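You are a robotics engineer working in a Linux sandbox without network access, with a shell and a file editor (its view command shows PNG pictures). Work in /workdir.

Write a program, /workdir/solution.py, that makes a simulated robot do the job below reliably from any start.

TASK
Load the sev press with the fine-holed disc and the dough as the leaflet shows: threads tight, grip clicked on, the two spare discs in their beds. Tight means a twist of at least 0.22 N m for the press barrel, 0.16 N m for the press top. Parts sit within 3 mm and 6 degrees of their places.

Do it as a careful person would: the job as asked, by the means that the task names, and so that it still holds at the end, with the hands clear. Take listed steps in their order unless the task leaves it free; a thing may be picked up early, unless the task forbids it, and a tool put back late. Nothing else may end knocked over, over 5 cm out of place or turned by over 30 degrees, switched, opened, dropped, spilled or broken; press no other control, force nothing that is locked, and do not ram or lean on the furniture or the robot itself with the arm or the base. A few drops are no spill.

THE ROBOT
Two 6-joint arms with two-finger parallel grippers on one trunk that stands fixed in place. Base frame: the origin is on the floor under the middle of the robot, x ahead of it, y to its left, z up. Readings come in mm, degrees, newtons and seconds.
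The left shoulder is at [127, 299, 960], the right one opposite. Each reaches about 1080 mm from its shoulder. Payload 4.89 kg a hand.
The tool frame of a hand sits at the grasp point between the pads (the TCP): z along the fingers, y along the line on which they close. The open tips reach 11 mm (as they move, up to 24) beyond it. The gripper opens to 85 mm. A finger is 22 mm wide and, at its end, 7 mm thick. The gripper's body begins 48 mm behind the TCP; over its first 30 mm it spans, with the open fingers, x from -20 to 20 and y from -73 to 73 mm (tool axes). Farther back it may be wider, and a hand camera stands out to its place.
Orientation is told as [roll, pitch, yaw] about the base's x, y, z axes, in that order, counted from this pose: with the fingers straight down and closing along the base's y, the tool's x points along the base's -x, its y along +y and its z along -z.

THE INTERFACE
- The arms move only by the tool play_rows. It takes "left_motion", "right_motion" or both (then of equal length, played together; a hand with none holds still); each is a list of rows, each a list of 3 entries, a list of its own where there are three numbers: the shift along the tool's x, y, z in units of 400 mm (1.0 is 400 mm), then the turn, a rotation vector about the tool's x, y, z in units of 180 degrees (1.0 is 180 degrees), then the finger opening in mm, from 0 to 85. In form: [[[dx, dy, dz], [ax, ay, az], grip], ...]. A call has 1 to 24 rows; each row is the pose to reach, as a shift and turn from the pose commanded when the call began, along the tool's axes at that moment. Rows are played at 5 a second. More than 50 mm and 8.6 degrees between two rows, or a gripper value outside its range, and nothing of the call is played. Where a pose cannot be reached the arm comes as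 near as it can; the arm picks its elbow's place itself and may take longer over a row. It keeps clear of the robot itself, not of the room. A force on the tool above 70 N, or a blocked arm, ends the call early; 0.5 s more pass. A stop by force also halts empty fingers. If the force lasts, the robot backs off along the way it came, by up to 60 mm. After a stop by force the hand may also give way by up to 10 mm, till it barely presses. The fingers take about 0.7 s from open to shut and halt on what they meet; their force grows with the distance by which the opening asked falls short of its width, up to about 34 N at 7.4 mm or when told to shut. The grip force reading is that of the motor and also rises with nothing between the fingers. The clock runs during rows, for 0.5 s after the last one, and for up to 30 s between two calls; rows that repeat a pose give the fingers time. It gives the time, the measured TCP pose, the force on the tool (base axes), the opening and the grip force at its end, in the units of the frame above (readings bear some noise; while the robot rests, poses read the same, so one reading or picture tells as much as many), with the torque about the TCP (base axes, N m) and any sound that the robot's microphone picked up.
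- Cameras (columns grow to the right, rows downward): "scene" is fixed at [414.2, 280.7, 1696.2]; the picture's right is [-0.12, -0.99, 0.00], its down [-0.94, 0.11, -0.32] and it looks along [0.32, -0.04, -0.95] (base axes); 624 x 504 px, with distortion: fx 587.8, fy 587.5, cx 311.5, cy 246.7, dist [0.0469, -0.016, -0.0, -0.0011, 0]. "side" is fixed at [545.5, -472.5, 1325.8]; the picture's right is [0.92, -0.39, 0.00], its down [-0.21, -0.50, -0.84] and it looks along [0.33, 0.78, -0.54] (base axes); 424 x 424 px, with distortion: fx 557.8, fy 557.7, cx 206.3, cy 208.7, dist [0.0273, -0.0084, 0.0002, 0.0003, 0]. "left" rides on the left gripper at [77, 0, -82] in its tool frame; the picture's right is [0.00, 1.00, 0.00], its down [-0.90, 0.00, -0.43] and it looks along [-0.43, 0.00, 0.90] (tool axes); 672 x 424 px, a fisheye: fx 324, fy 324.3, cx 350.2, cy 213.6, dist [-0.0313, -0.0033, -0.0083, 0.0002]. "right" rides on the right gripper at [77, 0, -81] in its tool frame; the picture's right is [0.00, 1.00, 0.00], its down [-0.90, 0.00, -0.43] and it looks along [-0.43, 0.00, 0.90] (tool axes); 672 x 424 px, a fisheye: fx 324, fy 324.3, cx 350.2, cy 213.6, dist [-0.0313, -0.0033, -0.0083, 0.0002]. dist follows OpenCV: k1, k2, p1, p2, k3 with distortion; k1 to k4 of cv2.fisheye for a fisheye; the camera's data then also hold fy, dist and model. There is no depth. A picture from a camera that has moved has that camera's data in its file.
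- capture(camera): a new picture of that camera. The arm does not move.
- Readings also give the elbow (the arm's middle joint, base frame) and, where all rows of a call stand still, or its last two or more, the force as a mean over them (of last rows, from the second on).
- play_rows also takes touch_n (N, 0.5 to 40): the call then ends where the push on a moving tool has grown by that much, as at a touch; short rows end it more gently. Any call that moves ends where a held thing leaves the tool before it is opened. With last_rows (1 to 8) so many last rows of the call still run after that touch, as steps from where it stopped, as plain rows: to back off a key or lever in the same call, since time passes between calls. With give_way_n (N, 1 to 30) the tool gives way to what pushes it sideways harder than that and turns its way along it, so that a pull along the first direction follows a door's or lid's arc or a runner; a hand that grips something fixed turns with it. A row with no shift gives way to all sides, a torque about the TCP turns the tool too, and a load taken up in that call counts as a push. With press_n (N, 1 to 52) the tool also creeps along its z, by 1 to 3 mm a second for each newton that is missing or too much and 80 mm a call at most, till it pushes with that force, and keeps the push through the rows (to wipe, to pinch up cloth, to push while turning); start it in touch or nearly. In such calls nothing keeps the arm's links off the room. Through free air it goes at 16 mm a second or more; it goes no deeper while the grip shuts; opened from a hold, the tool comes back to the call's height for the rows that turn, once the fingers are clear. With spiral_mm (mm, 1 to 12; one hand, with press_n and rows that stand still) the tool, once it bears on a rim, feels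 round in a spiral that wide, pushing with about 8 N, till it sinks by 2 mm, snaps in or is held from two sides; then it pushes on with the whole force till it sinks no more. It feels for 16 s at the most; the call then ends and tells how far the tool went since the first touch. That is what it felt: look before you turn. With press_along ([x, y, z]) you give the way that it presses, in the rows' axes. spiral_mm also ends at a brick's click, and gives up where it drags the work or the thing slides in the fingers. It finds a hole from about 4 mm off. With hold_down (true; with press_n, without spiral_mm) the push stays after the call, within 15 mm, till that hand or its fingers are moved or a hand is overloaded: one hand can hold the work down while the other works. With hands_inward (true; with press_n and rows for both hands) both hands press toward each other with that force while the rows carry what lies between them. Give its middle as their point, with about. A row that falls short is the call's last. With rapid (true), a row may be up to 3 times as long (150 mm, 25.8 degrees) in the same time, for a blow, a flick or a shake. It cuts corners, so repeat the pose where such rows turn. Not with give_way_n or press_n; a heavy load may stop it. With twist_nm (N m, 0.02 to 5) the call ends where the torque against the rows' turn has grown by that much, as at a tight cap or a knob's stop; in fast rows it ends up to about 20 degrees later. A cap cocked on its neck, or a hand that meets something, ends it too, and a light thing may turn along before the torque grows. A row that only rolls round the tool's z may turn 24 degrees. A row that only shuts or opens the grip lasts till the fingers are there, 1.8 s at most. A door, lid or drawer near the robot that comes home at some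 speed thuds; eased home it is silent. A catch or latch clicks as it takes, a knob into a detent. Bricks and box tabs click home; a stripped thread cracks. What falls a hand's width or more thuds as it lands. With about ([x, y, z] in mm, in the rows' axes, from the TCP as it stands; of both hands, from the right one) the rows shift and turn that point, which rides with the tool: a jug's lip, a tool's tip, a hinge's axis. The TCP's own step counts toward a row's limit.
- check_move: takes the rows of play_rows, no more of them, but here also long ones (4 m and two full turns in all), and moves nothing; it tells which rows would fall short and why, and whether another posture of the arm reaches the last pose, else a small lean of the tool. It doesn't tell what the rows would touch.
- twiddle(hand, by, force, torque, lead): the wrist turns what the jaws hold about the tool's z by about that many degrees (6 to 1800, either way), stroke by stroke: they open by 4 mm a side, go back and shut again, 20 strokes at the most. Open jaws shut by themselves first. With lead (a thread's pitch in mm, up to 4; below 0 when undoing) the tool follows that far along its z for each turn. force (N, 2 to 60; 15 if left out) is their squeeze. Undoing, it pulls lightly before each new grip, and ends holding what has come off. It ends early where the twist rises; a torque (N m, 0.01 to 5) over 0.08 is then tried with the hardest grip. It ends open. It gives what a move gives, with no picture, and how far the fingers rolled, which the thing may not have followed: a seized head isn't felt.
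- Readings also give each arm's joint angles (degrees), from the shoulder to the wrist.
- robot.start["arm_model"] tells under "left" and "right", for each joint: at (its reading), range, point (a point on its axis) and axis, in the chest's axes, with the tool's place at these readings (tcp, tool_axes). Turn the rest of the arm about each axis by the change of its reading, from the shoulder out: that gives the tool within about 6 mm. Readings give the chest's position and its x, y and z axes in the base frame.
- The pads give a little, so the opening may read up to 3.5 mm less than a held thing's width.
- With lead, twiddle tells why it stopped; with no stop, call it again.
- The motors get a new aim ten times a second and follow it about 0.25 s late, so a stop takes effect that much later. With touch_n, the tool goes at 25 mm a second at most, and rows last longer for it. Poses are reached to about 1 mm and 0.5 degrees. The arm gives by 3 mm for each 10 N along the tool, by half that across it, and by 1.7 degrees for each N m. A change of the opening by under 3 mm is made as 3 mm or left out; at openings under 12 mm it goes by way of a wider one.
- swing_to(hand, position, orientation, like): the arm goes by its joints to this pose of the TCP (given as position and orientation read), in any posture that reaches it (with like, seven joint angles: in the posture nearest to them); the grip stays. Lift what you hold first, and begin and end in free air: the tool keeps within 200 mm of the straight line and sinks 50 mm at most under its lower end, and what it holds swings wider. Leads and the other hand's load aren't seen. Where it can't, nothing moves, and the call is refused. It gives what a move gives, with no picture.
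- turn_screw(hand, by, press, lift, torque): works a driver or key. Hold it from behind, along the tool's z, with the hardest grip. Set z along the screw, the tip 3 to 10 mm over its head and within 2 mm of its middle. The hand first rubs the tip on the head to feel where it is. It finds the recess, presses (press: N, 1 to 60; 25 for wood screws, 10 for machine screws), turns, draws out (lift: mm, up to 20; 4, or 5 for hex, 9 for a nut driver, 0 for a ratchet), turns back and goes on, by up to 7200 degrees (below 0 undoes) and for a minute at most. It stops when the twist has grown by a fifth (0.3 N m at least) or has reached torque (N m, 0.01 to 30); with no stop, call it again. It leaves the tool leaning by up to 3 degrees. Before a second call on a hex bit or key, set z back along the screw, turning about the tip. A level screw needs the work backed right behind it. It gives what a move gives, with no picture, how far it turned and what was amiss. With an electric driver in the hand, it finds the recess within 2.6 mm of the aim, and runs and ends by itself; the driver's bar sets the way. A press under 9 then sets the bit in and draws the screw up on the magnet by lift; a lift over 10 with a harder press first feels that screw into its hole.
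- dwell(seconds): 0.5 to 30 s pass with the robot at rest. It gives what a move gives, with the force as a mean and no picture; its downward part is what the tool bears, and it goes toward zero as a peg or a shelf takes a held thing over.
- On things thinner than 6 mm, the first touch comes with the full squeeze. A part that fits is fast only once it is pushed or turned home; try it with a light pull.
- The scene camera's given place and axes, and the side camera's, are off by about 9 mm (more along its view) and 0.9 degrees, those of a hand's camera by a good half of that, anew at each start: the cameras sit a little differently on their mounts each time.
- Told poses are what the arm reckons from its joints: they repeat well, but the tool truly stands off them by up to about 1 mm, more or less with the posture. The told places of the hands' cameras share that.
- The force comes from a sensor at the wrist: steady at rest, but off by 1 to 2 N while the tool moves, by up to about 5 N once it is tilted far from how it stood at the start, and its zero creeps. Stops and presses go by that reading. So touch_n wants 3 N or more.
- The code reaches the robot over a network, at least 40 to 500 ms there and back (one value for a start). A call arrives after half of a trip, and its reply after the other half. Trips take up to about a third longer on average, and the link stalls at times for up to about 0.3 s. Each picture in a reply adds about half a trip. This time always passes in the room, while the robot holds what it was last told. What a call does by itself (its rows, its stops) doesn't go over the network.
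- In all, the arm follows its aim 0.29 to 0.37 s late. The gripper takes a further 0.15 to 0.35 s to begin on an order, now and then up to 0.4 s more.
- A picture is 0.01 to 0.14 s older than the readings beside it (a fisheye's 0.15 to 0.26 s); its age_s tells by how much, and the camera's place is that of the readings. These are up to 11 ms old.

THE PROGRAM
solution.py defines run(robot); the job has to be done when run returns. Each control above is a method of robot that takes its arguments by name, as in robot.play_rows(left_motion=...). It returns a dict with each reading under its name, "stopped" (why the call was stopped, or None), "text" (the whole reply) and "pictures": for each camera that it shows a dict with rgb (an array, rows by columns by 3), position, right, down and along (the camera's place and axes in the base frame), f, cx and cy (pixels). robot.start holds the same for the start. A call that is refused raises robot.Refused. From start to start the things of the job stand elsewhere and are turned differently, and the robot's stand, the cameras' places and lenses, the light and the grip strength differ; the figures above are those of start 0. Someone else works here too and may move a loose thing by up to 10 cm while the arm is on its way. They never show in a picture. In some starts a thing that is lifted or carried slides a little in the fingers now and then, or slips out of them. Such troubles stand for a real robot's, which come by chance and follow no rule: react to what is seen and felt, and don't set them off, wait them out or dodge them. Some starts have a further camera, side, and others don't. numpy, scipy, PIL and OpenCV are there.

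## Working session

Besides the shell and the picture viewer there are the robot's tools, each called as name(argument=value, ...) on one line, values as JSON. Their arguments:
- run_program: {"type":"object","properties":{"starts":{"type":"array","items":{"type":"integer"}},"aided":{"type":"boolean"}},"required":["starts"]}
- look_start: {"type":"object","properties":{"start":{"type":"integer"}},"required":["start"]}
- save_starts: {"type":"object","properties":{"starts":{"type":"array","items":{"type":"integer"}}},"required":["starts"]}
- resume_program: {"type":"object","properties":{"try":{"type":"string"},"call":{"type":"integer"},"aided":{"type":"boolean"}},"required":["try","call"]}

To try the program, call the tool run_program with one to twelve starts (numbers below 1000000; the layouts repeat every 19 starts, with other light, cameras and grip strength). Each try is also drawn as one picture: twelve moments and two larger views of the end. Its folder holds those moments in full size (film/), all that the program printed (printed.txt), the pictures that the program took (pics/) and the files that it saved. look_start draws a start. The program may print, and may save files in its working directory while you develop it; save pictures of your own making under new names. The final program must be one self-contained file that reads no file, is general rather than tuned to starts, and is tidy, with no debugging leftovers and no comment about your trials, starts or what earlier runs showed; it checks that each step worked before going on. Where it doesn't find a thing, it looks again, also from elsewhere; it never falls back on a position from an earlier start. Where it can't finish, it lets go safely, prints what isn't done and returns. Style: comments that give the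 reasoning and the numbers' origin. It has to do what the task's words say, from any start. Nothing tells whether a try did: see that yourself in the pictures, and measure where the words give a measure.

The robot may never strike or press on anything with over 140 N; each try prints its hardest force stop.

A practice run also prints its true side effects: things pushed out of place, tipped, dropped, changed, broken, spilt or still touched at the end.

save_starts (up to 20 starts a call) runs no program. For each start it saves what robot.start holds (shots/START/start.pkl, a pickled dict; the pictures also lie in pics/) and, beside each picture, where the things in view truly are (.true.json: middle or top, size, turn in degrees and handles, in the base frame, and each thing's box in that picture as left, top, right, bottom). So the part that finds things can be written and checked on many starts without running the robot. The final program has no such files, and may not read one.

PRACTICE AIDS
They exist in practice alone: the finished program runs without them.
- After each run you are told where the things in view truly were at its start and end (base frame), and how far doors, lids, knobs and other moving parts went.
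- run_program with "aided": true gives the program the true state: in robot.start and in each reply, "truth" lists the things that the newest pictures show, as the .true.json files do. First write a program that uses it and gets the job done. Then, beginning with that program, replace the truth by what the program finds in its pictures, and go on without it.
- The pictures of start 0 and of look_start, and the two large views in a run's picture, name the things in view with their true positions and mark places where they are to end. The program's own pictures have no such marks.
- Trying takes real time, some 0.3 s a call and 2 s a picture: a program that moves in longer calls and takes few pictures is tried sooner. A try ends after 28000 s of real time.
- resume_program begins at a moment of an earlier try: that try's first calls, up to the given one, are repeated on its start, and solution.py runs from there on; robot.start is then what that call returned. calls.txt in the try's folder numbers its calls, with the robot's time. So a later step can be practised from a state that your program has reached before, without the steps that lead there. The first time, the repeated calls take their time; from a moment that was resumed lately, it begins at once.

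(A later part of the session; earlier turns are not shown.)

```bash
cd /workdir && cat src/d_*.py src/e_*.py src/f_*.py
```

```text
# ---------------------------------------------------------------- finding things on the table

CELL = 2.0
GRID = np.stack(np.meshgrid(np.arange(520, 1200, CELL), np.arange(-220, 700, CELL), 0.0, indexing="ij"), -1)[:, :, 0]
# A part on its side has its axis this far from upright; plunger and grip rest on ends of unlike size.
LYING_TILT = {"barrel": 90.0, "dough": 90.0, "plunger": 98.6, "grip": 71.0}
ENDS_ALIKE = ("barrel", "dough")
LEAST_MATCH = 0.62  # a part matches about 0.9 of its edges, another thing's outline about half


def is_disc(part):
    return part.name.endswith("disc")


def is_lying(part, pose):
    """Whether the part is on its side. The flat ones only ever lean on something."""
    return 45 < pose.tilt < 135 and not is_disc(part) and part is not RING


def middle(part, pose):
    points = body(part)
    return pose.of((points.min(0) + points.max(0)) / 2)


def end_for_end(part, pose):
    """A part whose ends look alike, described with the other end as its underside."""
    return pose @ Pose(body(part)[:, 2].max() * UP, turn(vec(180, 0, 0)))


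def spun_in_place(part, pose, angle):
    return pose.spun(angle).shifted(middle(part, pose) - middle(part, pose.spun(angle)))


def set_on(part, axes, z):
    """The part's pose with these axes and its lowest point at height z."""
    return Pose((z - (body(part) @ axes[2]).min() + DISC_HEIGHT * is_disc(part)) * UP, axes)  # a disc is its upper face


def resting(part, z, tilt=0.0):
    """The part at rest on a top at height z, in all its turns, 10 degrees apart."""
    period = part.period if tilt % 180 == 0 else 180 if part.name in ENDS_ALIKE else 360
    pose = set_on(part, turn(vec(0, tilt, 0)), z) if tilt else upright(z * UP)
    return [pose.spun(yaw) for yaw in range(0, period or 1, 10)]


def table_map(views, z, warmths, values):
    """For each cell of the grid at height z, the mean over the views of a value given to its warmth."""
    seen, total = 0.1, 0.0
    for view in views:
        pixels = view.project(GRID + z * UP)
        usable = sample(view.usable, pixels)
        total = total + usable * np.interp(sample(view.warmth, pixels), warmths, values)
        seen = seen + usable
    return total / seen


def likely_places(views, part, poses, count):
    """Places where the part's footprint, in one of the poses, is coloured and a band round it isn't."""
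    widest = max(part.solids, key=lambda solid: np.ptp(solid[:, 0]))
    # The table's warmth stays under 0.06. Wood has 0.15 (in a glare) to 0.4, brass up to 0.7; that
    # step sets the discs off from their board. Squaring quells what only some views put in a cell.
    wood = 0.75 if is_disc(part) else 1.0
    coloured = table_map(views, poses[0].of(widest)[:, 2].mean(), (0.06, 0.16, 0.4, 0.6), (0, wood, wood, 1)) ** 2
    scores = []
    for pose in poses:
        cells = (pose.of(body(part)) - middle(part, pose))[:, 1::-1] / CELL
        half = int(np.abs(cells).max()) + 8
        inside = np.zeros((2 * half + 1,) * 2, np.float32)
        cv2.fillConvexPoly(inside, cv2.convexHull(np.round(cells + half).astype(np.int32)), 1)
        band = cv2.dilate(inside, cv2.getStructuringElement(cv2.MORPH_ELLIPSE, (11, 11))) - inside
        if part is RING:  # the table shows through it
            cv2.circle(inside, (half, half), int(20 / CELL), 0, -1)
        scores.append(cv2.filter2D(coloured, -1, inside / inside.sum() - band / band.sum()))
    best, which = np.max(scores, 0), np.argmax(scores, 0)
    for _ in range(count):
        cell = np.unravel_index(best.argmax(), best.shape)
        if best[cell] < 0.05:
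            return
        best[norm(GRID - GRID[cell]) < 25] = 0
        pose = poses[which[cell]]
        pose = pose.shifted((GRID[cell] - middle(part, pose)) * (1, 1, 0))
        yield pose
        if len(poses) == 36:  # a footprint hardly tells one end from the other
            yield spun_in_place(part, pose, 180)


def locate(views, part, pose, radius=9.0):
    """The part's pose near a guess, at the same height, and how well its edges match there."""
    turns = is_lying(part, pose) or part.period and not is_disc(part)
    guesses = [spun_in_place(part, pose, angle) for angle in ((-6, -3, 0, 3, 6) if turns else (0,))]
    return fit(views, part, next(search(views, part, guesses, radius)), SLIDE_SPIN if turns else SLIDE, (3, 2, 2))


def stray_spots(views, part, table):
    """The middles of the things of the part's colour on which the views agree, largest first. The woods'
    yellowness stays under 0.3; brass has 0.4 to 0.6, the dough a little less. The grip has a redness
    of 0.3 to 0.4, the light wood 0.2."""
    cells = GRID[::2, ::2, None] + np.outer(table + np.arange(0, 160, 4), UP)
    votes = 0.0
    for view in views:
        pixels = view.project(cells.reshape(len(cells), -1, 3))
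        colour = sample(view.redness + 0.13 if part is GRIP else view.yellowness, pixels)
        votes = votes + sample(view.usable, pixels) * np.interp(colour, (0.25, 0.4), (-2, 1))
    labels, count = ndimage.label(ndimage.binary_dilation(votes.reshape(cells.shape[:3]) > 1.3))
    blobs = sorted((cells[labels == n + 1] for n in range(count)), key=len, reverse=True)
    return [blob.mean(0) for blob in blobs if 25 < np.ptp(blob[:, :2], axis=0).max() < 140]


def fallen_poses(views, part, spot, levels):
    """(match, pose), best first, for a part that has come to rest near the spot, however it lies, with
    its lowest point at one of these heights. A long part topples farther and needs finer angles."""
    size, found = np.ptp(body(part), axis=0).max(), []
    step, radius, pitch = (10, 77, 5.5) if size > 100 else (15, 50, 4.0)
    for tilt in range(0, 76 if is_disc(part) else 91 if part.name in ENDS_ALIKE else 181, step):
        yaws = np.linspace(0, 360, int(330 / step * np.sin(np.radians(tilt))) + 1, endpoint=False)
        axes = [turn(yaw * UP) @ turn(vec(0, tilt, 0)) @ turn(spin * UP)
                for yaw in yaws for spin in ((0, 20, 40) if part is RING else (0,))]
        poses = [set_on(part, R, z) for R in axes for z in levels]
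        poses = [pose.shifted((spot - middle(part, pose)) * (1, 1, 0)) for pose in poses]
        guesses = itertools.islice(search(views, part, poses, radius, pitch), 4)
        found += [fit(views, part, guess, np.eye(6), (8, 5, 3, 2, 2), least_shown=0.5)[::-1] for guess in guesses]
    found = sorted(found, key=lambda candidate: -candidate[0])[:10]
    found = [settled(views, part, *candidate, levels) for candidate in found]
    return sorted(found, key=lambda candidate: -candidate[0])


def settled(views, part, match, pose, levels):
    """Of a freely fitted pose and the nearest one that stands or lies plainly at one of the levels, the
    better one with its match. Three more freedoms raise any match by about 0.1, which is taken off."""
    if part.name in ENDS_ALIKE and pose.tilt > 90:
        pose = end_for_end(part, pose)
    if is_lying(part, pose):
        pose = Pose(pose.p, turn(pose.heading * UP) @ turn(vec(0, pose.tilt, 0)))
    tilt = min((0, 180, LYING_TILT.get(part.name, 90)), key=lambda tilt: abs(tilt - pose.tilt))
    axes = turn((pose.heading if tilt % 180 else pose.yaw) * UP) @ turn(vec(0, tilt, 0))
    plain = min((set_on(part, axes, z) for z in levels), key=lambda plain: abs(plain.p[2] - pose.p[2]))
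    plain = locate(views, part, plain.shifted(pose.p * (1, 1, 0)))[0]
    plain, plain_match = fit(views, part, plain, SLIDE_SPIN, (2, 2), least_shown=0.5)
    return (plain_match, plain) if plain_match > match - 0.1 else (match - 0.1, pose)


def slid_to(view, part, tool, in_hand):
    """A held part's pose in the tool's axes, after it may have slid along the pads or turned on them."""
    ways, pads, believed = tool.R.T, vec(0, 0, 10), tool @ in_hand
    shifts = np.c_[ways, np.zeros((3, 3))]
    guesses = [tool @ Pose(pads, turn(vec(0, angle, 0))) @ in_hand.shifted(-pads) for angle in range(-12, 13, 2)]
    near, near_match = fit([view], part, believed, shifts, (3, 2, 2))
    seen, match = fit([view], part, next(search([view], part, guesses, 10, 1.0, ways[[0, 2]])),
                      np.vstack([shifts, np.r_[0, 0, 0, ways[1]]]), (3, 2, 2))
    if match < near_match + 0.1:
        seen, match = near, near_match
    # One view errs by up to 2.5 mm along its rays, so only a change across them counts.
    old, new = believed.of(body(part)), seen.of(body(part))
    across = norm(np.cross(new - old, unit(old - view.camera.p))).max()
    return tool.inverse() @ seen if match > 0.7 and across > 1.6 else in_hand


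def find_stand(views):
    """The stand's rough pose. The camera need not be calibrated, so each view judges it alone."""
    guesses = []
    for guess in likely_places(views, STAND, resting(STAND, TABLE_HEIGHT), 4):
        pose, _ = locate(views, STAND, guess)
        guesses.append((sorted(fit([view], STAND, pose, SHIFT_SPIN)[1] for view in views)[-2], pose))
    match, pose = max(guesses, key=lambda guess: guess[0], default=(0, None))
    if match < 0.8:  # turned end for end, it still matches 0.7
        raise Trouble("the stand is not to be seen")
    return pose


def calibrate_roughly(views, stand):
    """Finds the stand in each view alone, and then the one pose and camera mount that explain them all."""
    marks, seen = STAND.solids[0][::16], []
    for view in views:
        alone, match = fit([view], STAND, locate([view], STAND, stand, 30)[0], np.eye(6))
        if match > 0.7:
            seen.append((view, view.project(alone.of(marks))))
    if len(seen) < 4:
        raise Trouble("too few views show the stand")

    def misses(guess):
        views[0].mount[:6] = guess[4:]
        pose = stand.shifted(guess[:3]).spun(guess[3])
        return np.r_[np.ravel([view.project(pose.of(marks)) - pixels for view, pixels in seen]), guess[4:] / 10]

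    best = least_squares(misses, np.zeros(10), loss="soft_l1").x
    views[0].mount[:6] = best[4:]
    return fit(views, STAND, stand.shifted(best[:3]).spun(best[3]), SHIFT_SPIN, calibrate=True)


def sightings(views, part, z, tilt=0.0):
    """(match, part, pose) for each place where the part seems to rest on a top at height z."""
    for guess in likely_places(views, part, resting(part, z, tilt), 14):
        pose, match = locate(views, part, guess, 22 if part is LEAFLET else 9)  # a slope's footprint is vague
        if match > LEAST_MATCH:
            yield match, part, pose


def disc_sightings(views, z):
    """From afar the fine holes hardly show, so a disc without a clear star or slots is the fine one."""
    for match, disc, pose in sightings(views, DISCS["fine-holed"], z):
        read, turned, likeness = max((read_disc(view, pose) for view in views), key=lambda guess: guess[2])
        yield (match, read, turned) if likeness > 0.42 else (match, disc, pose)


# ---------------------------------------------------------------- the hand

CAMERA_PLACE = vec(76.9, 0, -81.4)  # in the tool's axes


class Hand:
    """One arm. Rows count from the pose last commanded, the aim. A free move ends some 0.3 mm off it,
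    by chance, so the aim is reckoned on and only nudged by the readings. After a stop, or where the
    two disagree, it is taken from the reading."""

    def __init__(self, robot, side):
        self.robot, self.side = robot, side
        self.mount, self.frame_offsets = np.zeros(9), []
        self.opening, self.snapped = 85.0, False
        self.read(robot.start)

    def read(self, reply, aim=None):
        def value(name):
            return np.array(reply[f"{self.side}_{name}"], float)

        axes = Rotation.from_euler("xyz", value("orientation"), degrees=True).as_matrix() @ FINGERS_DOWN
        self.pose = self.aim = Pose(value("position"), axes)
        self.force, self.torque = value("ft_force"), value("wrist_torque")
        self.width, self.squeeze = float(value("grip_width")), float(value("grip_force"))
        self.stopped = reply.get("stopped")
        self.snapped |= any(sound in str(reply.get("heard")) for sound in ("snap", "click"))
        if aim and not self.stopped:
            shift, twist = self.pose.p - aim.p, turn_between(aim.R, axes)
            if norm(shift) < 1.4 and norm(twist) < 0.8:
                self.aim = Pose(aim.p + 0.15 * shift, aim.R @ turn(0.15 * twist))

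    def rows(self, poses):
        return [[(self.aim.into(pose.p) / 400).tolist(), (turn_between(self.aim.R, pose.R) / 180).tolist(),
                 float(self.opening)] for pose in poses]

    def play(self, poses, **options):
        """Plays the poses as rows. Gives the reason if that was stopped."""
        for first in range(0, len(poses), 24):
            batch = poses[first:first + 24]
            self.read(self.robot.play_rows(**{f"{self.side}_motion": self.rows(batch)}, **options), batch[-1])
            if self.stopped:
                break
        return self.stopped

    def move(self, target, step=20.0, sweep=8.0, **options):
        return self.play(line(self.aim, target, step, sweep)[1:], **options)

    def settle(self, target, point=(0, 0, 0), within=0.7):
        """Goes to the pose, and does so anew till this point of the tool ends near enough to its place."""
        self.move(target, step=6)
        for _ in range(5):
            if norm((target.of(point) - self.pose.of(point))[:2]) < within:
                break
            self.play([target.shifted(vec(0, 0.8, 1.5))] * 2 + [target])

    def lower_to(self, z, force=3.0, step=1.0):
        """Goes straight down, gently. Tells whether the hand met something."""
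        return bool(self.move(self.aim.at_height(z), step=step, touch_n=force))

    def push_to(self, z, force):
        """Pushes down to that height, with no more than this force. The arm gives, so it takes a few goes."""
        for _ in range(5):
            if self.pose.p[2] > z:
                self.lower_to(z - 1, force, step=3)
        self.lift(np.clip(self.force[2] / 2, 0, 8))

    def lift(self, height, step=5.0):
        return self.move(self.aim.raised(height), step=step)

    def open_to(self, opening):
        self.opening = float(np.clip(opening, 0, 85))
        self.play([self.aim] * 2)

    def ease_shut(self, opening):
        """Closes on something soft, to about a mm under this opening. Jaws that stall a mm short of their
        order press on with 20 N; so the order starts lower and rises ahead of them, and its last steps
        are too small to be made. The hand sways a little, else the first row would wait for the jaws."""
        rows = self.rows([self.aim.spun(1).raised(0.5), self.aim] * 3)
        for row, order in zip(rows, np.linspace(opening - 2.6, opening, 6)):
            row[2] = self.opening = float(order)
        self.read(self.robot.play_rows(**{f"{self.side}_motion": rows}), self.aim)

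    def mean_squeeze(self):
        """A single reading errs by 0.35 N."""
        squeezes = []
        for _ in range(5):
            self.play([self.aim])
            squeezes.append(self.squeeze)
        return np.mean(squeezes)

    def look(self):
        """A picture from the hand's camera, with the fingers blanked out. The camera's told place and
        the tool's differ by a steady mm or so; that is taken out, so that sight and motion agree."""
        self.play([self.aim])  # a picture is up to 0.26 s older than its pose: come to rest first
        picture = self.robot.capture(camera=self.side)["pictures"][self.side]
        self.frame_offsets.append(self.pose.of(CAMERA_PLACE) - picture["position"])
        self.mount[6:] = np.mean(self.frame_offsets, 0)
        view = View(picture, self.mount)
        for box in corners(hand_boxes(self.width)):
            view.hide(self.pose.of(box))
        return view


# ---------------------------------------------------------------- room for the hand

SHOULDER = vec(60, 420, 960)  # of the left arm; this and the links' lengths are from its arm_model
FULL_STRETCH = 812.0  # upper arm and forearm are 817 together
CAMERA_BOX = ((20, -25, -125), (102, 25, -72))
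WRIST_RADIUS = 62.0


def wrist_joints(tool):
    """The middles of the left arm's three wrist joints, from the forearm out."""
    third = tool.of((0, 0, -242))
    x, y, _ = third - SHOULDER
    swing = np.arctan2(y, x) + np.arcsin(134 / max(np.hypot(x, y), 134))
    leftward = vec(-np.sin(swing), np.cos(swing), 0)
    second = third - 100 * unit(np.cross(tool.R[:, 2], leftward))
    return np.array([second + 134 * leftward, second, third])


def stretch(tool):
    return norm(wrist_joints(tool)[0] - SHOULDER)


def within_reach(tool):
    """The pose, drawn towards the shoulder as far as the arm's length asks."""
    while stretch(tool) > FULL_STRETCH:
        tool = tool.shifted(2 * unit((SHOULDER - tool.p) * (1, 1, 0)))
    return tool


def can_reach(point):
    """Whether the left hand gets there, leaning as far as it does for a grasp."""
    x, y, _ = point - SHOULDER
    return stretch(Pose(point, tool_axes(np.degrees(np.arctan2(y, x)), 30))) < FULL_STRETCH


def right_hand_on(point):
    """The right tool's pose for holding an upright rod there from the side, if the arm is long enough.
    Tipped down a little, the hand reaches farther, but its fingers take up more of the rod."""
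    mirrored = point * (1, -1, 1)  # the arms are mirror images
    x, y, _ = mirrored - SHOULDER
    yaw = np.degrees(np.arctan2(y, x))
    for lean in (75, 70):
        axes = tool_axes(yaw, lean)
        tool = Pose(mirrored - 15 * axes[:, 2], axes)
        if stretch(tool) < FULL_STRETCH:
            return Pose(tool.p * (1, -1, 1), tool_axes(-yaw, lean))
    return None


def surface(part):
    """Points 6 to 8 mm apart on the walls of the part's solids."""
    points = []
    for solid in part.solids:
        rim = cv2.convexHull(solid[:, :2].astype(np.float32))[:, 0]
        rim = np.vstack([rim, rim[:1]])
        length = np.r_[0, np.cumsum(norm(np.diff(rim, axis=0)))]
        x, y = (np.interp(np.arange(0, length[-1], 6), length, column) for column in rim.T)
        low, high = solid[:, 2].min(), solid[:, 2].max()
        points += [np.c_[x, y, np.full_like(x, z)] for z in np.linspace(low, high, int((high - low) / 8) + 2)]
    return np.vstack(points)


def over_stand(stand, points, margin=0.0):
    return np.all(np.abs(stand.into(points)[..., :2]) < vec(STAND_LENGTH, STAND_WIDTH) / 2 + margin, -1)


class Scene:
    """What is known to stand where."""

    def __init__(self):
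        self.table = TABLE_HEIGHT
        self.poses, self.points, self.posts = {}, {}, {}
        self.firm_ground = []  # where things have stood; between these places is table for sure

    def note(self, part, pose):
        self.poses[part.name] = pose
        self.points[part.name] = pose.of(LEAFLET_FACE if part is LEAFLET else surface(part))

    def note_post(self, disc, top):
        """The board runs under the posts on which the discs were seen. It is noted 2 mm low, so that the
        fingertips may come down to it."""
        self.posts[disc.name] = top
        ends = max(itertools.product(self.posts.values(), repeat=2), key=lambda pair: norm(pair[0] - pair[1]))
        plank = np.linspace(*ends, 12)[:, None] + circle(BOARD_WIDTH / 2, BOARD_HEIGHT - POST_HEIGHT - 2, corners=16)
        self.points["board"] = np.vstack([*plank, *(p + circle(POST_RADIUS, 0, corners=16) for p in self.posts.values())])

    def forget(self, part):
        self.poses.pop(part.name, None)
        self.points.pop(part.name, None)

    def shift_table(self, rise):
        self.table += rise
        self.poses = {name: pose.raised(rise) for name, pose in self.poses.items()}

    def obstacles(self, without=()):
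        skipped = [part.name for part in without]
        return np.vstack([np.zeros((0, 3))] + [p for name, p in self.points.items() if name not in skipped])

    def update(self, views, parts):
        """Finds these parts anew and gives their matches. The best are taken first, and each claims its place."""
        found = []
        for part in itertools.filterfalse(is_disc, parts):
            for tilt in {0.0, LYING_TILT.get(part.name, 0.0)}:
                found += sightings(views, part, self.table, tilt)
        if any(map(is_disc, parts)):
            found += [*disc_sightings(views, self.table + POST_HEIGHT), *disc_sightings(views, self.table)]
        wanted, matches, claimed = {part.name for part in parts}, {}, []
        self.firm_ground += list(self.points["stand"][::10])
        for match, part, pose in sorted(found, key=lambda sighting: -sighting[0]):
            place = middle(part, pose)
            free = not over_stand(self.poses["stand"], place) and all(norm((place - p)[:2]) > 35 for p, _ in claimed)
            if free and part.name in wanted - set(matches):
                matches[part.name] = match
                claimed.append((place, pose.of(body(part))))
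                self.note(part, pose)
                if match > 0.75:
                    self.firm_ground.append(place)
                if is_disc(part) and pose.p[2] > self.table + 1 and match > 0.75:
                    self.note_post(part, pose.p)
        # Whatever else is strongly coloured, such as folded clothes, is taken to be 45 mm high.
        views = copy.deepcopy(views)
        for view, solid in itertools.product(views, [s for _, s in claimed] + [self.points["stand"]]):
            view.hide(solid)
        others = GRID[::4, ::4][table_map(views, self.table + 25, (-0.5, -0.4, 0.5, 0.6), (1, 0, 0, 1))[::4, ::4] > 0.8]
        self.points["other things"] = np.vstack([others + (self.table + z) * UP for z in (15, 30, 45)])
        return matches

    def claim(self, part, pose):
        """Notes a part that was taken for some other thing."""
        self.note(part, pose)
        others = self.points["other things"]
        self.points["other things"] = others[norm((others - middle(part, pose))[:, :2]) > 75]

    def inland(self, spot):
        """How far the spot lies within what is surely table. The table stands square to the robot to
        within a few degrees, that is 20 mm over this area."""
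        ground = np.array(self.firm_ground)[:, :2]
        box = corners(np.array([(ground.min(0) + 20, ground.max(0) - 20)]))[0]
        return cv2.pointPolygonTest(cv2.convexHull(np.vstack([ground, box]).astype(np.float32)), tuple(spot[:2]), True)

    def free_places(self, part, poses):
        """(penalty, pose) for these resting poses at a few free spots of the table near the part."""
        here, places = middle(part, self.poses[part.name]) * (1, 1, 0), []
        others = self.obstacles([part])
        others = cKDTree(others[others[:, 2] < self.table + 50, :2])
        for spot in sorted(GRID[::12, ::12].reshape(-1, 3), key=lambda spot: norm(spot - here)):
            inland = self.inland(spot)
            if inland < 8 or over_stand(self.poses["stand"], spot) or len(places) > 100:
                continue
            for pose in poses:
                pose = pose.shifted(spot - middle(part, pose) * (1, 1, 0))
                if others.query(pose.of(surface(part))[:, :2])[0].min() > 16:
                    places.append((0.05 * norm(spot - here) + 0.2 * max(0, 40 - inland), pose))
        return places

    def clearance(self, tool, opening, obstacles, load=None):
        """The gap from the hand, its wrist and its load (points in the tool's axes) to the obstacles.
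        The table counts too, but not for the fingertips."""
        bulk = [CAMERA_BOX] if load is None else [CAMERA_BOX, (load.min(0), load.max(0))]
        low, high = np.vstack([hand_boxes(opening), bulk]).transpose(1, 0, 2)
        near = tool.into(obstacles[norm(obstacles - tool.p) < 200])[:, None]
        wrist = wrist_joints(tool)
        wrist = np.vstack([wrist, (wrist[1:] + wrist[:-1]) / 2])
        return min(norm(near - np.clip(near, low, high)).min(initial=np.inf),
                   norm(obstacles[::3, None] - wrist).min(initial=np.inf) - WRIST_RADIUS,
                   tool.of(corners(np.array(bulk, float)))[..., 2].min() - self.table,
                   wrist[:, 2].min() - WRIST_RADIUS - self.table)

    def cost(self, tool, opening, obstacles, rise):
        """How awkward a pose is, from which the hand has to rise by so much: infinite if it won't do.
        Best is an upright, unturned hand with 25 mm of room, on an arm that is neither stretched nor
        folded and doesn't stand out to the left of the table, where a wall may be."""
        wrist, reach = wrist_joints(tool), max(stretch(tool), stretch(tool.raised(rise)))
        last_joint = np.degrees(np.arccos(np.clip(unit(wrist[1] - wrist[2]) @ tool.R[:, 0], -1, 1)))
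        straight = abs(unit(wrist[0] - wrist[1]) @ tool.R[:, 2]) > 0.88  # two wrist axes nearly in line
        if reach > FULL_STRETCH or stretch(tool) < 300 or max(last_joint, abs(tool.yaw)) > 162 or straight:
            return np.inf
        gap = self.clearance(tool, opening, obstacles)
        if gap < 1.5:
            return np.inf
        excess = max(0, reach - 785) + max(0, 380 - stretch(tool)) / 3 + max(0, wrist[0, 1] - 670)
        return 200 / min(gap, 25) + 0.6 * (180 - tool.tilt) + 0.03 * abs(tool.yaw) + 0.4 * excess

    def clear_over(self, tool, room, opening, load=None):
        """The pose, brought within reach and so much higher that the hand has this room."""
        while self.clearance(within_reach(tool), opening, self.obstacles(), load) < room:
            tool = tool.raised(8)
        return within_reach(tool)

    def route(self, start, goal, opening, load=None):
        """Up, across and down, at the least height that leaves 15 mm of room."""
        obstacles = self.obstacles()
        lowest = max(start.p[2], goal.p[2])
        for z in np.arange(lowest, max(lowest, self.table + 330) + 1, 10):
            across = [within_reach(pose) for pose in line(start.at_height(z), goal.at_height(z), 28)]
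            if all(self.clearance(pose, opening, obstacles, load) > 15 for pose in across):
                # Each corner is in twice, so that the arm doesn't cut it.
                return line(start, across[0], 20)[1:] + across + line(across[-1], goal, 20)
        raise Trouble("there is no free way for the hand")
```

```bash
cd /workdir && sed -n 1,290p src/g_work.py
```

```text
# ---------------------------------------------------------------- taking, carrying and fitting

# How a part is held: the jaws' reading, the height on the part's axis that comes between the pads,
# and how far the tips reach past that point.
Hold = namedtuple("Hold", "width height past")
HOLDS = {"ring": Hold(56.3, 14.5, 4),  # by its round neck, clear of the six-sided foot
         "barrel": Hold(49.5, 90, 15),  # any deeper, and its rim would meet the knuckles
         "dough": Hold(37.4, 42, 10),  # 3 mm short of its width; see `pinch`
         "plunger": Hold(12, 97, 12),
         "top": Hold(57.3, 12, 2.5),  # barely, since the rod comes up through it towards the palm
         "grip": Hold(41.6, 25, 10),
         **{disc.name: Hold(48.8, 1.2, 3.2) for disc in DISCS.values()}}
LYING_HOLDS = {"barrel": Hold(49.5, 66, 8), "dough": Hold(37.4, 33, 7), "plunger": Hold(12, 62, 7),
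               "top": Hold(57.3, 7, 8), "grip": Hold(41.6, 25, 8)}
DEEP_TOP_HOLD = Hold(57.3, 8, 5)  # for when there is no rod
Grasp = namedtuple("Grasp", "hold yaw lean flipped aside", defaults=(0, False, 0))  # aside: off the pads' middle

# Place, yaw and lean of the tool for seeing the table's working area from 300 mm above it.
VIEWPOINTS = [((700, 400), 0, 0), ((700, 100), 0, 0), ((870, 130), 0, 10), ((880, 400), 0, 5)]
OTHER_VIEWPOINTS = [((790, 440), -70, -10), ((780, 230), -70, -5), ((760, 100), 70, -5), ((760, 440), 70, 0)]
# Where a part that has caught on a rim is tried next; the seats have about 0.9 mm of play.
FEELING_OFFSETS = np.vstack([circle(1.0, 0, corners=6), circle(2.0, 0, corners=12)])
PITCH = 2.0  # of both threads
LOADED_STAND_CENTRE = (-25, 0, 14)  # the press, in the pocket, weighs nearly as much as the stand
STAND_RECESSES = STAND._replace(solids=[])  # these are sharp, while its outer edges are rounded


def as_grasped(part, pose, grasp):
    """The same part in the same place; end for end if the grasp is flipped, and turned like the hand if
    it is round and stands."""
    if grasp.flipped:
        return end_for_end(part, pose)
    if part.period or is_lying(part, pose):
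        return pose
    return Pose(pose.p, pose.tipping @ (tool_axes(grasp.yaw) if pose.tilt > 90 else turn(grasp.yaw * UP)))


def lying_hold(part):
    if part.name not in LYING_HOLDS:
        raise Trouble(f"the {part.name} cannot be set upright")
    return LYING_HOLDS[part.name]


def jaw_gap(hold):
    """The opening with which the jaws go round a part; more round the soft dough and the thin rod."""
    return hold.width + (14 if hold.width > 40 else 22)


def fingertips_at(point, yaw, lean):
    """The tool's pose that puts the tips of the shut fingers at the point."""
    axes = tool_axes(yaw, lean)
    return Pose(point - tip_reach(0) * axes[:, 2], axes)


class Worker:
    """The left hand's skills."""

    def __init__(self, robot):
        self.hand, self.scene = Hand(robot, "left"), Scene()
        self.loose = [*DISCS.values(), RING, BARREL, DOUGH, PLUNGER, TOP, GRIP]
        self.fitted = [STAND]
        self.held = None  # the part in the hand
        self.in_hand = self.taken_from = None  # its pose in the tool's axes, and where it stood
        self.failed_yaw = {}  # of each part's last grasp that didn't hold
        self.let_go_at = {}  # where each part was when it last left the hand
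        self.overrun = np.zeros(3)  # how far the hand went on after what stopped it

    # ---- moving and looking

    def load(self):
        return self.in_hand.of(body(self.held)) if self.held else None

    def travel(self, goal):
        hand, start = self.hand, self.hand.pose
        stopped = hand.play(self.scene.route(start, goal, max(hand.width, hand.opening), self.load()))
        way = (hand.pose.p - start.p) * (1, 1, 0)
        self.overrun = unit(way) * min(norm(way), 45 if stopped else 0)  # a stop comes 0.3 s late
        if stopped or norm(hand.pose.p - goal.p) > 8:
            raise Trouble(f"the hand did not arrive ({stopped})")

    def look_from(self, tool, room):
        """A picture with the open hand at that pose, or so much higher that it has this room."""
        if self.scene.clearance(self.hand.pose, 85, self.scene.obstacles()) < 4:
            self.hand.lift(25, step=8)  # the fingers have no room to open down there
        self.hand.opening = 85
        self.travel(self.scene.clear_over(tool, room, 85))
        return self.hand.look()

    def overview(self, viewpoints, height=300.0):
        return [self.look_from(Pose(vec(*place, self.scene.table + height), tool_axes(yaw, lean)), 18)
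                for place, yaw, lean in viewpoints]

    def inspect(self, point, yaws=(-60, 60)):
        """Close views from unlike sides, beginning with the nearest."""
        yaws = sorted(yaws, key=lambda yaw: abs(yaw - self.hand.pose.yaw))
        return [self.look_from(Pose(point + 45 * UP, tool_axes(yaw)), 18) for yaw in yaws]

    def calibrate(self):
        """Fits the stand and the camera's mount together. Views with the hand turned both ways show the
        mount's shift, views from two heights its tilt. The high ones also tell where it is safe to go low.
        Sight hardly tells the table's height from the camera's, so that is felt."""
        self.hand.mount[:6], self.scene = 0, Scene()
        far = self.overview(VIEWPOINTS)
        try:
            stand = find_stand(far)
        except Trouble:
            far = self.overview(OTHER_VIEWPOINTS)
            stand = find_stand(far)
        x, y, _ = stand.p
        views = self.overview([((x, y + 17), 90, 0), ((x - 40, y), 0, 20), ((x, y - 17), -90, 0)], 200)
        stand, match = calibrate_roughly(far + views, stand)
        if match < 0.75:
            raise Trouble("the views of the stand disagree")
        self.scene.table = stand.p[2]
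        self.scene.note(STAND, stand)
        self.scene.update(far, [*self.loose, LEAFLET])
        views += self.inspect(stand.p + (STAND_HEIGHT + 10) * UP, (-90, 0, 90))
        flat_spot = stand.of((np.mean([*BED_X.values()]), 32, STAND_HEIGHT))
        excess = self.feel_top(flat_spot)
        self.hand.lift(25)
        stand, match = fit(far + views, STAND_RECESSES, stand.raised(excess), SLIDE_SPIN, (8, 6, 4, 3, 2, 2), True)
        if match < 0.7 or abs(excess) > 6:
            raise Trouble("the views of the stand disagree")
        self.scene.shift_table(stand.p[2] - self.scene.table)
        self.scene.note(STAND, stand)

    def hide(self, views, parts):
        for view, part in itertools.product(views, parts):
            if part.name in self.scene.poses:
                view.hide(self.scene.points[part.name])

    def find(self, part):
        """The part's pose. If that isn't known, the table is looked over, from other sides too."""
        for viewpoints in (VIEWPOINTS, OTHER_VIEWPOINTS):
            if part.name not in self.scene.poses:
                self.survey(part, self.overview(viewpoints))
        if part.name not in self.scene.poses:
            raise Trouble(f"the {part.name} is not to be seen")
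        return self.scene.poses[part.name]

    def survey(self, part, views):
        """Finds the loose parts anew. This one may have fallen and lie anyhow, so each place where it
        might be gets a close look, till one leaves no doubt."""
        scene = self.scene
        self.check_stand(views)
        spots = [middle(part, scene.poses.pop(part.name))] if part.name in scene.update(views, self.loose) else []
        if part.name in self.let_go_at:
            spots.append(self.let_go_at[part.name])
        self.hide(views, [*self.loose, LEAFLET] + [STAND] * (part is GRIP))  # the stand is reddish too
        spots += [spot for spot in stray_spots(views, part, scene.table) if can_reach(spot)][:3]
        best, looked_at = LEAST_MATCH, []
        for spot in spots:
            if best < 0.76 and can_reach(spot) and all(norm((spot - other)[:2]) > 25 for other in looked_at):
                looked_at.append(spot)
                match, pose = self.look_closely(part, spot)
                if match > best:
                    best = match
                    scene.claim(part, pose)

    def look_closely(self, part, spot):
        """The best match and pose of the part near a spot."""
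        scene, points = self.scene, self.scene.obstacles([part])
        levels = list(scene.table + vec(0, BOARD_HEIGHT, POST_HEIGHT, STAND_HEIGHT))
        highest = points[norm((points - spot)[:, :2]) < 45, 2].max(initial=levels[-1])
        levels += [highest] * int(highest > levels[-1] + 5)
        views = self.inspect(vec(*spot[:2], highest + body(part)[:, 2].max() + 10), (-80, 0, 80))
        self.hide(views, [other for other in self.loose + self.fitted[1:] if other is not part and not is_disc(other)])
        for match, pose in fallen_poses(views, part, spot, levels):
            if not is_disc(part):
                return match, pose
            read, pose, likeness = max((read_disc(view, pose) for view in views), key=lambda guess: guess[2])
            if read is part and likeness > 0.3:
                return match, pose
        return 0.0, None

    def check_stand(self, views):
        """Sees that the stand is where it was, to within what a single view errs."""
        old = self.scene.poses["stand"]
        self.hide(views, self.fitted[1:])
        pose, match = locate(views, STAND, old)
        if match < 0.5 or norm(pose.p - old.p) > 4 or abs(wrap(pose.yaw - old.yaw)) > 2.5:
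            raise StandMoved("the stand is not where it was")

    def refind_stand(self):
        """Finds the stand from afar, and then closely. What is fitted has gone along with it."""
        views, old = self.overview(VIEWPOINTS), self.scene.poses["stand"]
        guesses = [old, *likely_places(views, STAND, resting(STAND, self.scene.table), 3)]
        pose, match = max((locate(views, STAND, g) for g in guesses if abs(wrap(g.yaw - old.yaw)) < 90),
                          key=lambda found: found[1])
        if match > 0.5:
            self.move_stand(pose)
            views = self.inspect(pose.p + (STAND_HEIGHT + 10) * UP, (-90, 0, 90))
            self.hide(views, self.fitted[1:])
            pose, match = locate(views, STAND, pose)
        if match < LEAST_MATCH:
            raise Trouble("the stand is not to be seen")
        self.move_stand(pose)

    def move_stand(self, pose):
        change = pose @ self.scene.poses["stand"].inverse()
        for part in self.fitted:
            self.scene.note(part, change @ self.scene.poses[part.name])

    # ---- taking a part

    def tool_for(self, part, pose, grasp):
        """The tool's pose for a grasp. Over a lying part the yaw counts from its axis."""
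        hold, lean = grasp.hold, np.radians(grasp.lean)
        point = as_grasped(part, pose, grasp).of((0, 0, hold.height))
        corner = hold.past * np.cos(lean) + 11 * abs(np.sin(lean))  # of a tip, below that point
        if is_lying(part, pose):
            axes = tool_axes(wrap(grasp.yaw + pose.heading), grasp.lean)
        else:
            axes = pose.tipping @ tool_axes(grasp.yaw, grasp.lean)
            point[2] += 0 if is_disc(part) else corner - hold.past
        floor = pose.of(body(part))[:, 2].min() - DISC_HEIGHT * is_disc(part)  # a disc is drawn by its upper face
        if not (is_disc(part) and abs(floor - self.scene.table - POST_HEIGHT) < 0.5):  # a post is narrower
            point[2] = max(point[2], floor + 0.3 + corner)
        return Pose(point - axes @ (grasp.aside, 0, tip_reach(hold.width) - hold.past), axes)

    def plan(self, part, grasps, targets, rise, receivers=()):
        """The least awkward pair of a grasp and one of the (penalty, pose) at which the part may end."""
        pose, opening = self.scene.poses[part.name], jaw_gap(grasps[0].hold)
        round_part, round_target = self.scene.obstacles([part]), self.scene.obstacles([part, *receivers])
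        tools = [self.tool_for(part, pose, grasp) for grasp in grasps]
        # The hand comes straight down, so its jaws have to be nearly level.
        costs = vec(*(self.scene.cost(t, opening, round_part, 45) if abs(t.R[2, 1]) < 0.15 else np.inf for t in tools))
        costs += [4 * abs(grasp.aside) for grasp in grasps]
        if part.name in self.failed_yaw:
            costs += [15 * np.cos(np.radians(tool.yaw - self.failed_yaw[part.name])) ** 2 for tool in tools]
        least, best = np.inf, None
        for index in np.argsort(costs):
            tool_on_part = as_grasped(part, pose, grasps[index]).inverse() @ tools[index]
            for penalty, target in targets:
                if costs[index] + penalty + 8 < least:  # no pose costs less than 8
                    total = costs[index] + penalty + self.scene.cost(target @ tool_on_part, opening, round_target, rise)
                    if total < least:
                        least, best = total, (grasps[index], target)
        if best is None:
            raise NoRoom(part)
        return best

    def confirm(self, part, views):
        """Notes where the part is now, since it may have been moved."""
        pose, match = locate(views, part, self.scene.poses.pop(part.name))
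        if is_disc(part):
            read, pose, likeness = read_disc(views[0], pose)
            match *= read is part and likeness > 0.3
        if match < LEAST_MATCH - 0.1:  # less will do where it is expected
            raise Trouble(f"the {part.name} is not where it was")
        self.scene.note(part, pose)
        return pose

    def take(self, part, grasp):
        hand = self.hand
        hover = self.tool_for(part, self.scene.poses[part.name], grasp)
        pose = self.confirm(part, [self.look_from(hover.at_height(self.scene.points[part.name][:, 2].max() + 42), 8)])
        tool = self.tool_for(part, pose, grasp)
        hand.opening = jaw_gap(grasp.hold)
        hand.move(within_reach(tool.at_height(hand.pose.p[2])), step=2)
        if hand.move(tool.raised(4), step=5, touch_n=5):
            raise Trouble(f"the hand met something over the {part.name}")
        # The tips reach 3 mm farther as they shut on a disc; they should just brush what it lies on.
        if is_disc(part) and hand.lower_to(tool.p[2] - 4):
            pose = pose.at_height(hand.pose.p[2] - tip_reach(hand.width)) if pose.tilt < 1 else pose
            tool = tool.at_height(hand.pose.p[2] + 1.6)
        hand.move(tool)
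        self.grip(part, grasp.hold)
        self.taken_from = as_grasped(part, pose, grasp)
        in_hand = hand.pose.inverse() @ self.taken_from
        self.in_hand = in_hand.shifted(in_hand.of((0, 0, grasp.hold.height)) * (0, -1, 0))  # the jaws centre it
        self.held = part
        self.scene.forget(part)
        if hand.lift(12):
            raise Trouble(f"the {part.name} did not come up")

    def grip(self, part, hold):
        hand = self.hand
        if part is DOUGH:
            firm = self.pinch(hold.width)
        else:
            hand.open_to(hold.width - 9)  # 7.4 mm short gives the full force
            firm = not hand.stopped and abs(hand.width - hold.width) < 3.5 and hand.squeeze > 1
        if not firm:
            self.failed_yaw[part.name] = hand.pose.yaw
            hand.open_to(jaw_gap(hold))
            raise Trouble(f"the jaws did not get hold of the {part.name}")

    def pinch(self, opening):
        """Closes lightly on the dough and tells whether that will bear its weight, which takes 1.4 N. It
```

```bash
cd /workdir && sed -n 290,545p src/g_work.py
```

```text
        """Closes lightly on the dough and tells whether that will bear its weight, which takes 1.4 N. It
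        is spoilt when squeezed to under 30 mm, and stalled jaws go up to 7.4 mm past the opening asked."""
        for _ in range(3):
            self.hand.open_to(opening + 10)
            self.hand.ease_shut(opening)
            if self.hand.mean_squeeze() > 1.4:
                return True
        return False

    def fetch(self, part, seat, rise, hold=None, receivers=None):
        """Takes the part in a way that suits its seat, and carries it to so far above that. Gives the seat,
        turned as the part is."""
        if self.find(part).tilt > 135:
            self.lay_down(part)
            self.scene.poses.pop(part.name)  # it settles on its side in its own way
        if is_lying(part, self.find(part)):
            self.stand_up(part)
        tilt = self.find(part).tilt
        if tilt > 90:
            raise Trouble(f"the {part.name} is upside down")
        # Leaning lengthens the reach by 4 mm a degree. A flat disc is too thin for that.
        leans = (0, -15, 15, -25, 25) if tilt > 25 else (0,) if is_disc(part) else (0, 10, 20, 30)
        grasps = [Grasp(hold or HOLDS[part.name], yaw, lean, aside=aside) for yaw in range(-150, 151, 10)
                  for lean in leans for aside in ((0, -7, 7) if is_disc(part) else (0,))]
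        targets = [(0, seat.spun(angle)) for angle in range(0, 360, part.period or 20)]
        grasp, target = self.plan(part, grasps, targets, rise, receivers or self.fitted)
        self.take(part, grasp)
        self.carry(target, rise)
        return target

    def stand_up(self, part, ends=None):
        """Takes a lying part with the hand leaning one way and sets it on end by leaning the other way."""
        grasps = [Grasp(lying_hold(part), yaw, lean, flipped) for yaw in (0, 180)
                  for lean in (-60, -55, -45, -30, 30) for flipped in ends or {False, part.name in ENDS_ALIKE}]
        poses = [upright(self.scene.table * UP, yaw) for yaw in range(0, 360, 30)]
        self.tip_over(part, grasps, self.scene.free_places(part, poses))

    def lay_down(self, part):
        """The first half of turning a part over, since near the table the hand can lean through 90
        degrees only. The part is laid where the grasp for the second half has room too."""
        scene, hold, flipped = self.scene, lying_hold(part), part.name in ENDS_ALIKE
        lying = resting(part, scene.table, 86 if part is TOP else 90)[0]  # the top's boss would tip it back
        others, targets = scene.obstacles([part]), []
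        second = [Grasp(hold, yaw + 180 * flipped, lean, flipped) for yaw, lean in ((180, 30), (0, -50))]
        for penalty, pose in scene.free_places(part, [lying.spun(yaw) for yaw in range(0, 360, 30)]):
            penalty += min(scene.cost(self.tool_for(part, pose, grasp), jaw_gap(hold), others, 45) for grasp in second)
            targets += [(penalty, pose), (penalty, pose @ upright((0, 0, 0), 180))]
        if is_lying(part, scene.poses[part.name]):
            grasps = [Grasp(hold, yaw, lean) for yaw in (0, 180) for lean in (-30, -15, 0, 15, 30)]
        else:
            grasps = [Grasp(hold, yaw, lean) for yaw in range(-150, 151, 30) for lean in (-60, -55, -45, 30, 45)]
        self.tip_over(part, grasps, targets)

    def tip_over(self, part, grasps, targets):
        grasp, target = self.plan(part, grasps, targets, 60)
        self.take(part, grasp)
        self.put_down(target)

    def make_room(self, part):
        """Gets a part out of a tight spot. If it lies, an upright hand may still have room to lift it out."""
        try:
            with contextlib.suppress(NoRoom):
                if is_lying(part, self.scene.poses[part.name]):
                    return self.lay_down(part)
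            self.shove(part)
        finally:
            self.scene.poses.pop(part.name, None)

    def plan_shove(self, part):
        """The pose of the shut fingers and the shift that takes the part farthest from the things round it."""
        scene = self.scene
        centre, points, others = middle(part, scene.poses[part.name]), scene.points[part.name], scene.obstacles([part])
        floor = points[:, 2].min()
        walls, best = cKDTree(others[others[:, 2] > floor + 3, :2]), (-np.inf, None, None)
        for way, distance, yaw in itertools.product(circle(1, 0, corners=24), (20, 35, 50), range(-90, 91, 30)):
            room = walls.query(np.linspace(centre, centre + distance * way, 6)[:, :2])[0]
            behind = -12 if is_disc(part) else ((centre - points) @ way).max() + 16
            tool = fingertips_at(np.minimum(centre, (np.inf, np.inf, floor + 18)) - behind * way, yaw, 0)
            shift = (distance + 6 * (behind > 0)) * way  # with the gap from the fingers to the part
            if room.min() > room[0] - 2 and room[-1] > best[0] and scene.inland(centre + distance * way) > -10:
                worth = room[-1] - max(scene.cost(t, 0, others, 40) for t in (tool, tool.shifted(shift))) / 10
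                best = max(best, (worth, tool, shift), key=lambda choice: choice[0])
        if best[1] is None:
            raise Trouble(f"the {part.name} cannot be freed")
        return best[1:]

    def shove(self, part):
        """Slides a part into the open: a disc by pressing on its face, anything else from behind."""
        hand, (tool, shift) = self.hand, self.plan_shove(part)
        self.travel(self.scene.clear_over(tool.raised(40), 17, hand.width))
        hand.open_to(0)
        if is_disc(part):
            hand.lower_to(tool.p[2] - 10, step=3)
            hand.play([hand.aim] * 4, press_n=4)
            hand.move(hand.aim.shifted(shift), step=2.5, press_n=4)
        elif not hand.lower_to(tool.p[2], step=3):
            hand.move(hand.aim.shifted(shift), step=2.5, touch_n=5)
        hand.lift(40)

    # ---- with a part in the hand

    def holding(self):
        hand = self.hand
        if self.held is DOUGH:
            return hand.squeeze > 0.7 or hand.mean_squeeze() > 0.5
        return self.held and hand.squeeze > 1 and hand.width > hand.opening + 3

    def tool_at(self, target):
        """The tool's pose that puts the held part at the target."""
        return target @ self.in_hand.inverse()

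    def check_hold(self):
        """Feels that the part is still held and looks how. Gives the view, without the part."""
        hand, part = self.hand, self.held
        if not self.holding():
            raise Trouble(f"the {part.name} has slipped out")
        view = hand.look()
        self.in_hand = slid_to(view, SQUEEZED_DOUGH if part is DOUGH else part, hand.pose, self.in_hand)
        view.hide((hand.pose @ self.in_hand).of(body(part)))
        return view

    def carry(self, target, height):
        """Brings the held part to so far above the target. It stays low till it is a hand's span from
        there: from a height, a part that slips out would bounce off the table."""
        hand, goal = self.hand, within_reach(self.tool_at(target.raised(height)))
        way = (goal.p - hand.pose.p) * (1, 1, 0)
        if goal.p[2] > hand.pose.p[2] + 80 and norm(way) > 150:
            near = goal.shifted(-110 * unit(way)).at_height(hand.pose.p[2] + 10)
            self.travel(self.scene.clear_over(near, 17, hand.width, self.load()))
        self.travel(goal)
        view = self.check_hold()
        if over_stand(self.scene.poses["stand"], target.p):
            self.check_stand([view])

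    def insert(self, target, depth):
        """Lowers the held part into a seat of that depth, and gives how far above its target it ends.
        Where it catches on the rim, it is lifted and tried a little aside: rubbing would drag the light
        stand along."""
        hand = self.hand
        spins = (0, 3.5, -3.5) if self.held.period else (0,)  # the jaws may have turned it as they shut
        for count, trial in enumerate([*map(target.spun, spins), *map(target.shifted, FEELING_OFFSETS)]):
            tool = self.tool_at(trial)
            hand.settle(tool.raised(depth + 3), self.in_hand.p)
            if self.holding():
                hand.lower_to(tool.p[2] - (3 if self.held is DOUGH else 5))
            short = hand.pose.p[2] - tool.p[2]
            if short < depth / 2 and self.holding():
                return short
            hand.lift(3)
            if count % 6 == 0 or not self.holding():
                self.check_hold()
        raise Trouble(f"the {self.held.name} does not go in")

    def put_down(self, target):
        hand, part = self.hand, self.held
        self.carry(target, 22)
        tool = self.tool_at(target)
        hand.move(tool.raised(7), step=5)
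        # The lightly held dough slides in the jaws sooner than it is felt.
        met = hand.lower_to(tool.p[2] - (2 if part is DOUGH else 6)) or part is DOUGH
        if not met or not self.holding():
            raise Trouble(f"the {part.name} was not set down")
        self.scene.note(part, target)
        self.release()

    def release(self, by=14.0):
        self.let_go_at[self.held.name] = middle(self.held, self.hand.pose @ self.in_hand) - self.overrun
        self.hand.open_to(self.hand.width + by)
        self.held = None

    def let_go(self):
        """After trouble: puts what is still held back where it stood, or failing that, right below."""
        if self.holding():
            with contextlib.suppress(Trouble):
                self.put_down(self.taken_from)
        if self.holding():
            self.hand.lower_to(self.scene.table, step=3)
        if self.held:
            self.release()

    # ---- turning and pushing

    def screw_on(self, part, torque):
        """Turns a part that rests on its thread clockwise till it is tight."""
        hand, hold = self.hand, HOLDS[part.name]
        tool = self.tool_for(part, self.scene.poses[part.name], Grasp(hold, 150))
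        hand.opening = jaw_gap(hold)
        self.travel(within_reach(tool.at_height(hand.pose.p[2])))
        if hand.move(tool.raised(3), step=5, touch_n=5):
            raise Trouble(f"the hand met something over the {part.name}")
        for _ in range(8):  # three turns seat it, and it may take one more to catch the thread
            hand.settle(tool)
            self.grip(part, hold)
            height = hand.pose.p[2]
            # The thread runs at 0.04 N m; a regrip alone changes the reading by up to 0.1.
            seated = hand.move(hand.aim.spun(-250), sweep=6, press_n=5, twist_nm=0.14)
            tool = tool.raised(-np.clip(height - hand.pose.p[2], 0, PITCH * 250 / 360))
            tight = seated and self.tighten(torque)
            hand.open_to(jaw_gap(hold))
            hand.lift(3)  # takes back the push
            if tight:
                return
        raise Trouble(f"the {part.name} does not tighten")

    def tighten(self, torque):
        """Turns on in small steps and reads the torque at rest. It climbs slowly over the last 25
        degrees of a thread, then by 0.1 N m a degree."""
        hand = self.hand
        end = max(hand.pose.yaw - 70, -155)
        while hand.torque[2] < torque and hand.pose.yaw > end:
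            angle = -4 if hand.torque[2] < 0.18 else -1.5
            hand.play([hand.aim.spun(angle / 2)] + [hand.aim.spun(angle)] * 2)
        return hand.torque[2] >= torque

    def feel_top(self, point):
        """Sets the shut fingertips on what should end at this point. Gives how much higher they meet it;
        they go 8 mm lower at most."""
        hand = self.hand
        tools = [fingertips_at(point, 0, lean) for lean in (0, 3, 6, 10)]
        tool = next((t for t in tools if stretch(t.raised(10)) < FULL_STRETCH), tools[-1])
        self.travel(within_reach(tool.raised(32)))
        hand.open_to(0)
        if not hand.move(tool.raised(6), step=5, touch_n=3):
            hand.lower_to(tool.p[2] - 8)
        return hand.pose.p[2] - tool.p[2]

    def push_stand(self, shift):
        """Slides the stand along one of its axes with the shut fingers. They push towards its centre of
        weight, so that it hardly turns."""
        hand, scene, stand = self.hand, self.scene, self.scene.poses["stand"]
        inward = max([*np.eye(3)[:2], *-np.eye(3)[:2]], key=lambda axis: stand.R @ axis @ shift)
        way = stand.R @ inward
        shift = way * (way @ shift)
        face = stand.of(np.where(inward, -inward * (STAND_LENGTH, STAND_WIDTH, 0) / 2, LOADED_STAND_CENTRE))
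        tools = [fingertips_at(face - 24 * way, yaw, lean)
                 for yaw in range(-150, 151, 15) for lean in range(-30, 31, 15)]
        near, far = scene.obstacles() - 10 * way, scene.obstacles(self.fitted) - shift
        costs = [scene.cost(tool, 0, np.vstack([near, far]), 40) for tool in tools]
        if min(costs) == np.inf:
            raise Trouble("there is no room to push the stand")
        tool = tools[np.argmin(costs)]
        self.travel(within_reach(tool.at_height(hand.pose.p[2])))
        hand.open_to(0)
        self.travel(tool.raised(30))
        if hand.lower_to(tool.p[2], force=5, step=4) or not hand.move(tool.shifted(25 * way), step=2, touch_n=3):
            raise Trouble("the fingers did not come to the stand's side")
        hand.move(hand.aim.shifted(shift + 6 * way), step=2.5)  # the arm gives 6 mm before the stand slides
        self.move_stand(stand.shifted(shift))
        hand.move(hand.aim.shifted(-15 * way), step=4)
        self.travel(within_reach(hand.pose.at_height(stand.p[2] + 260)))
        self.refind_stand()
```

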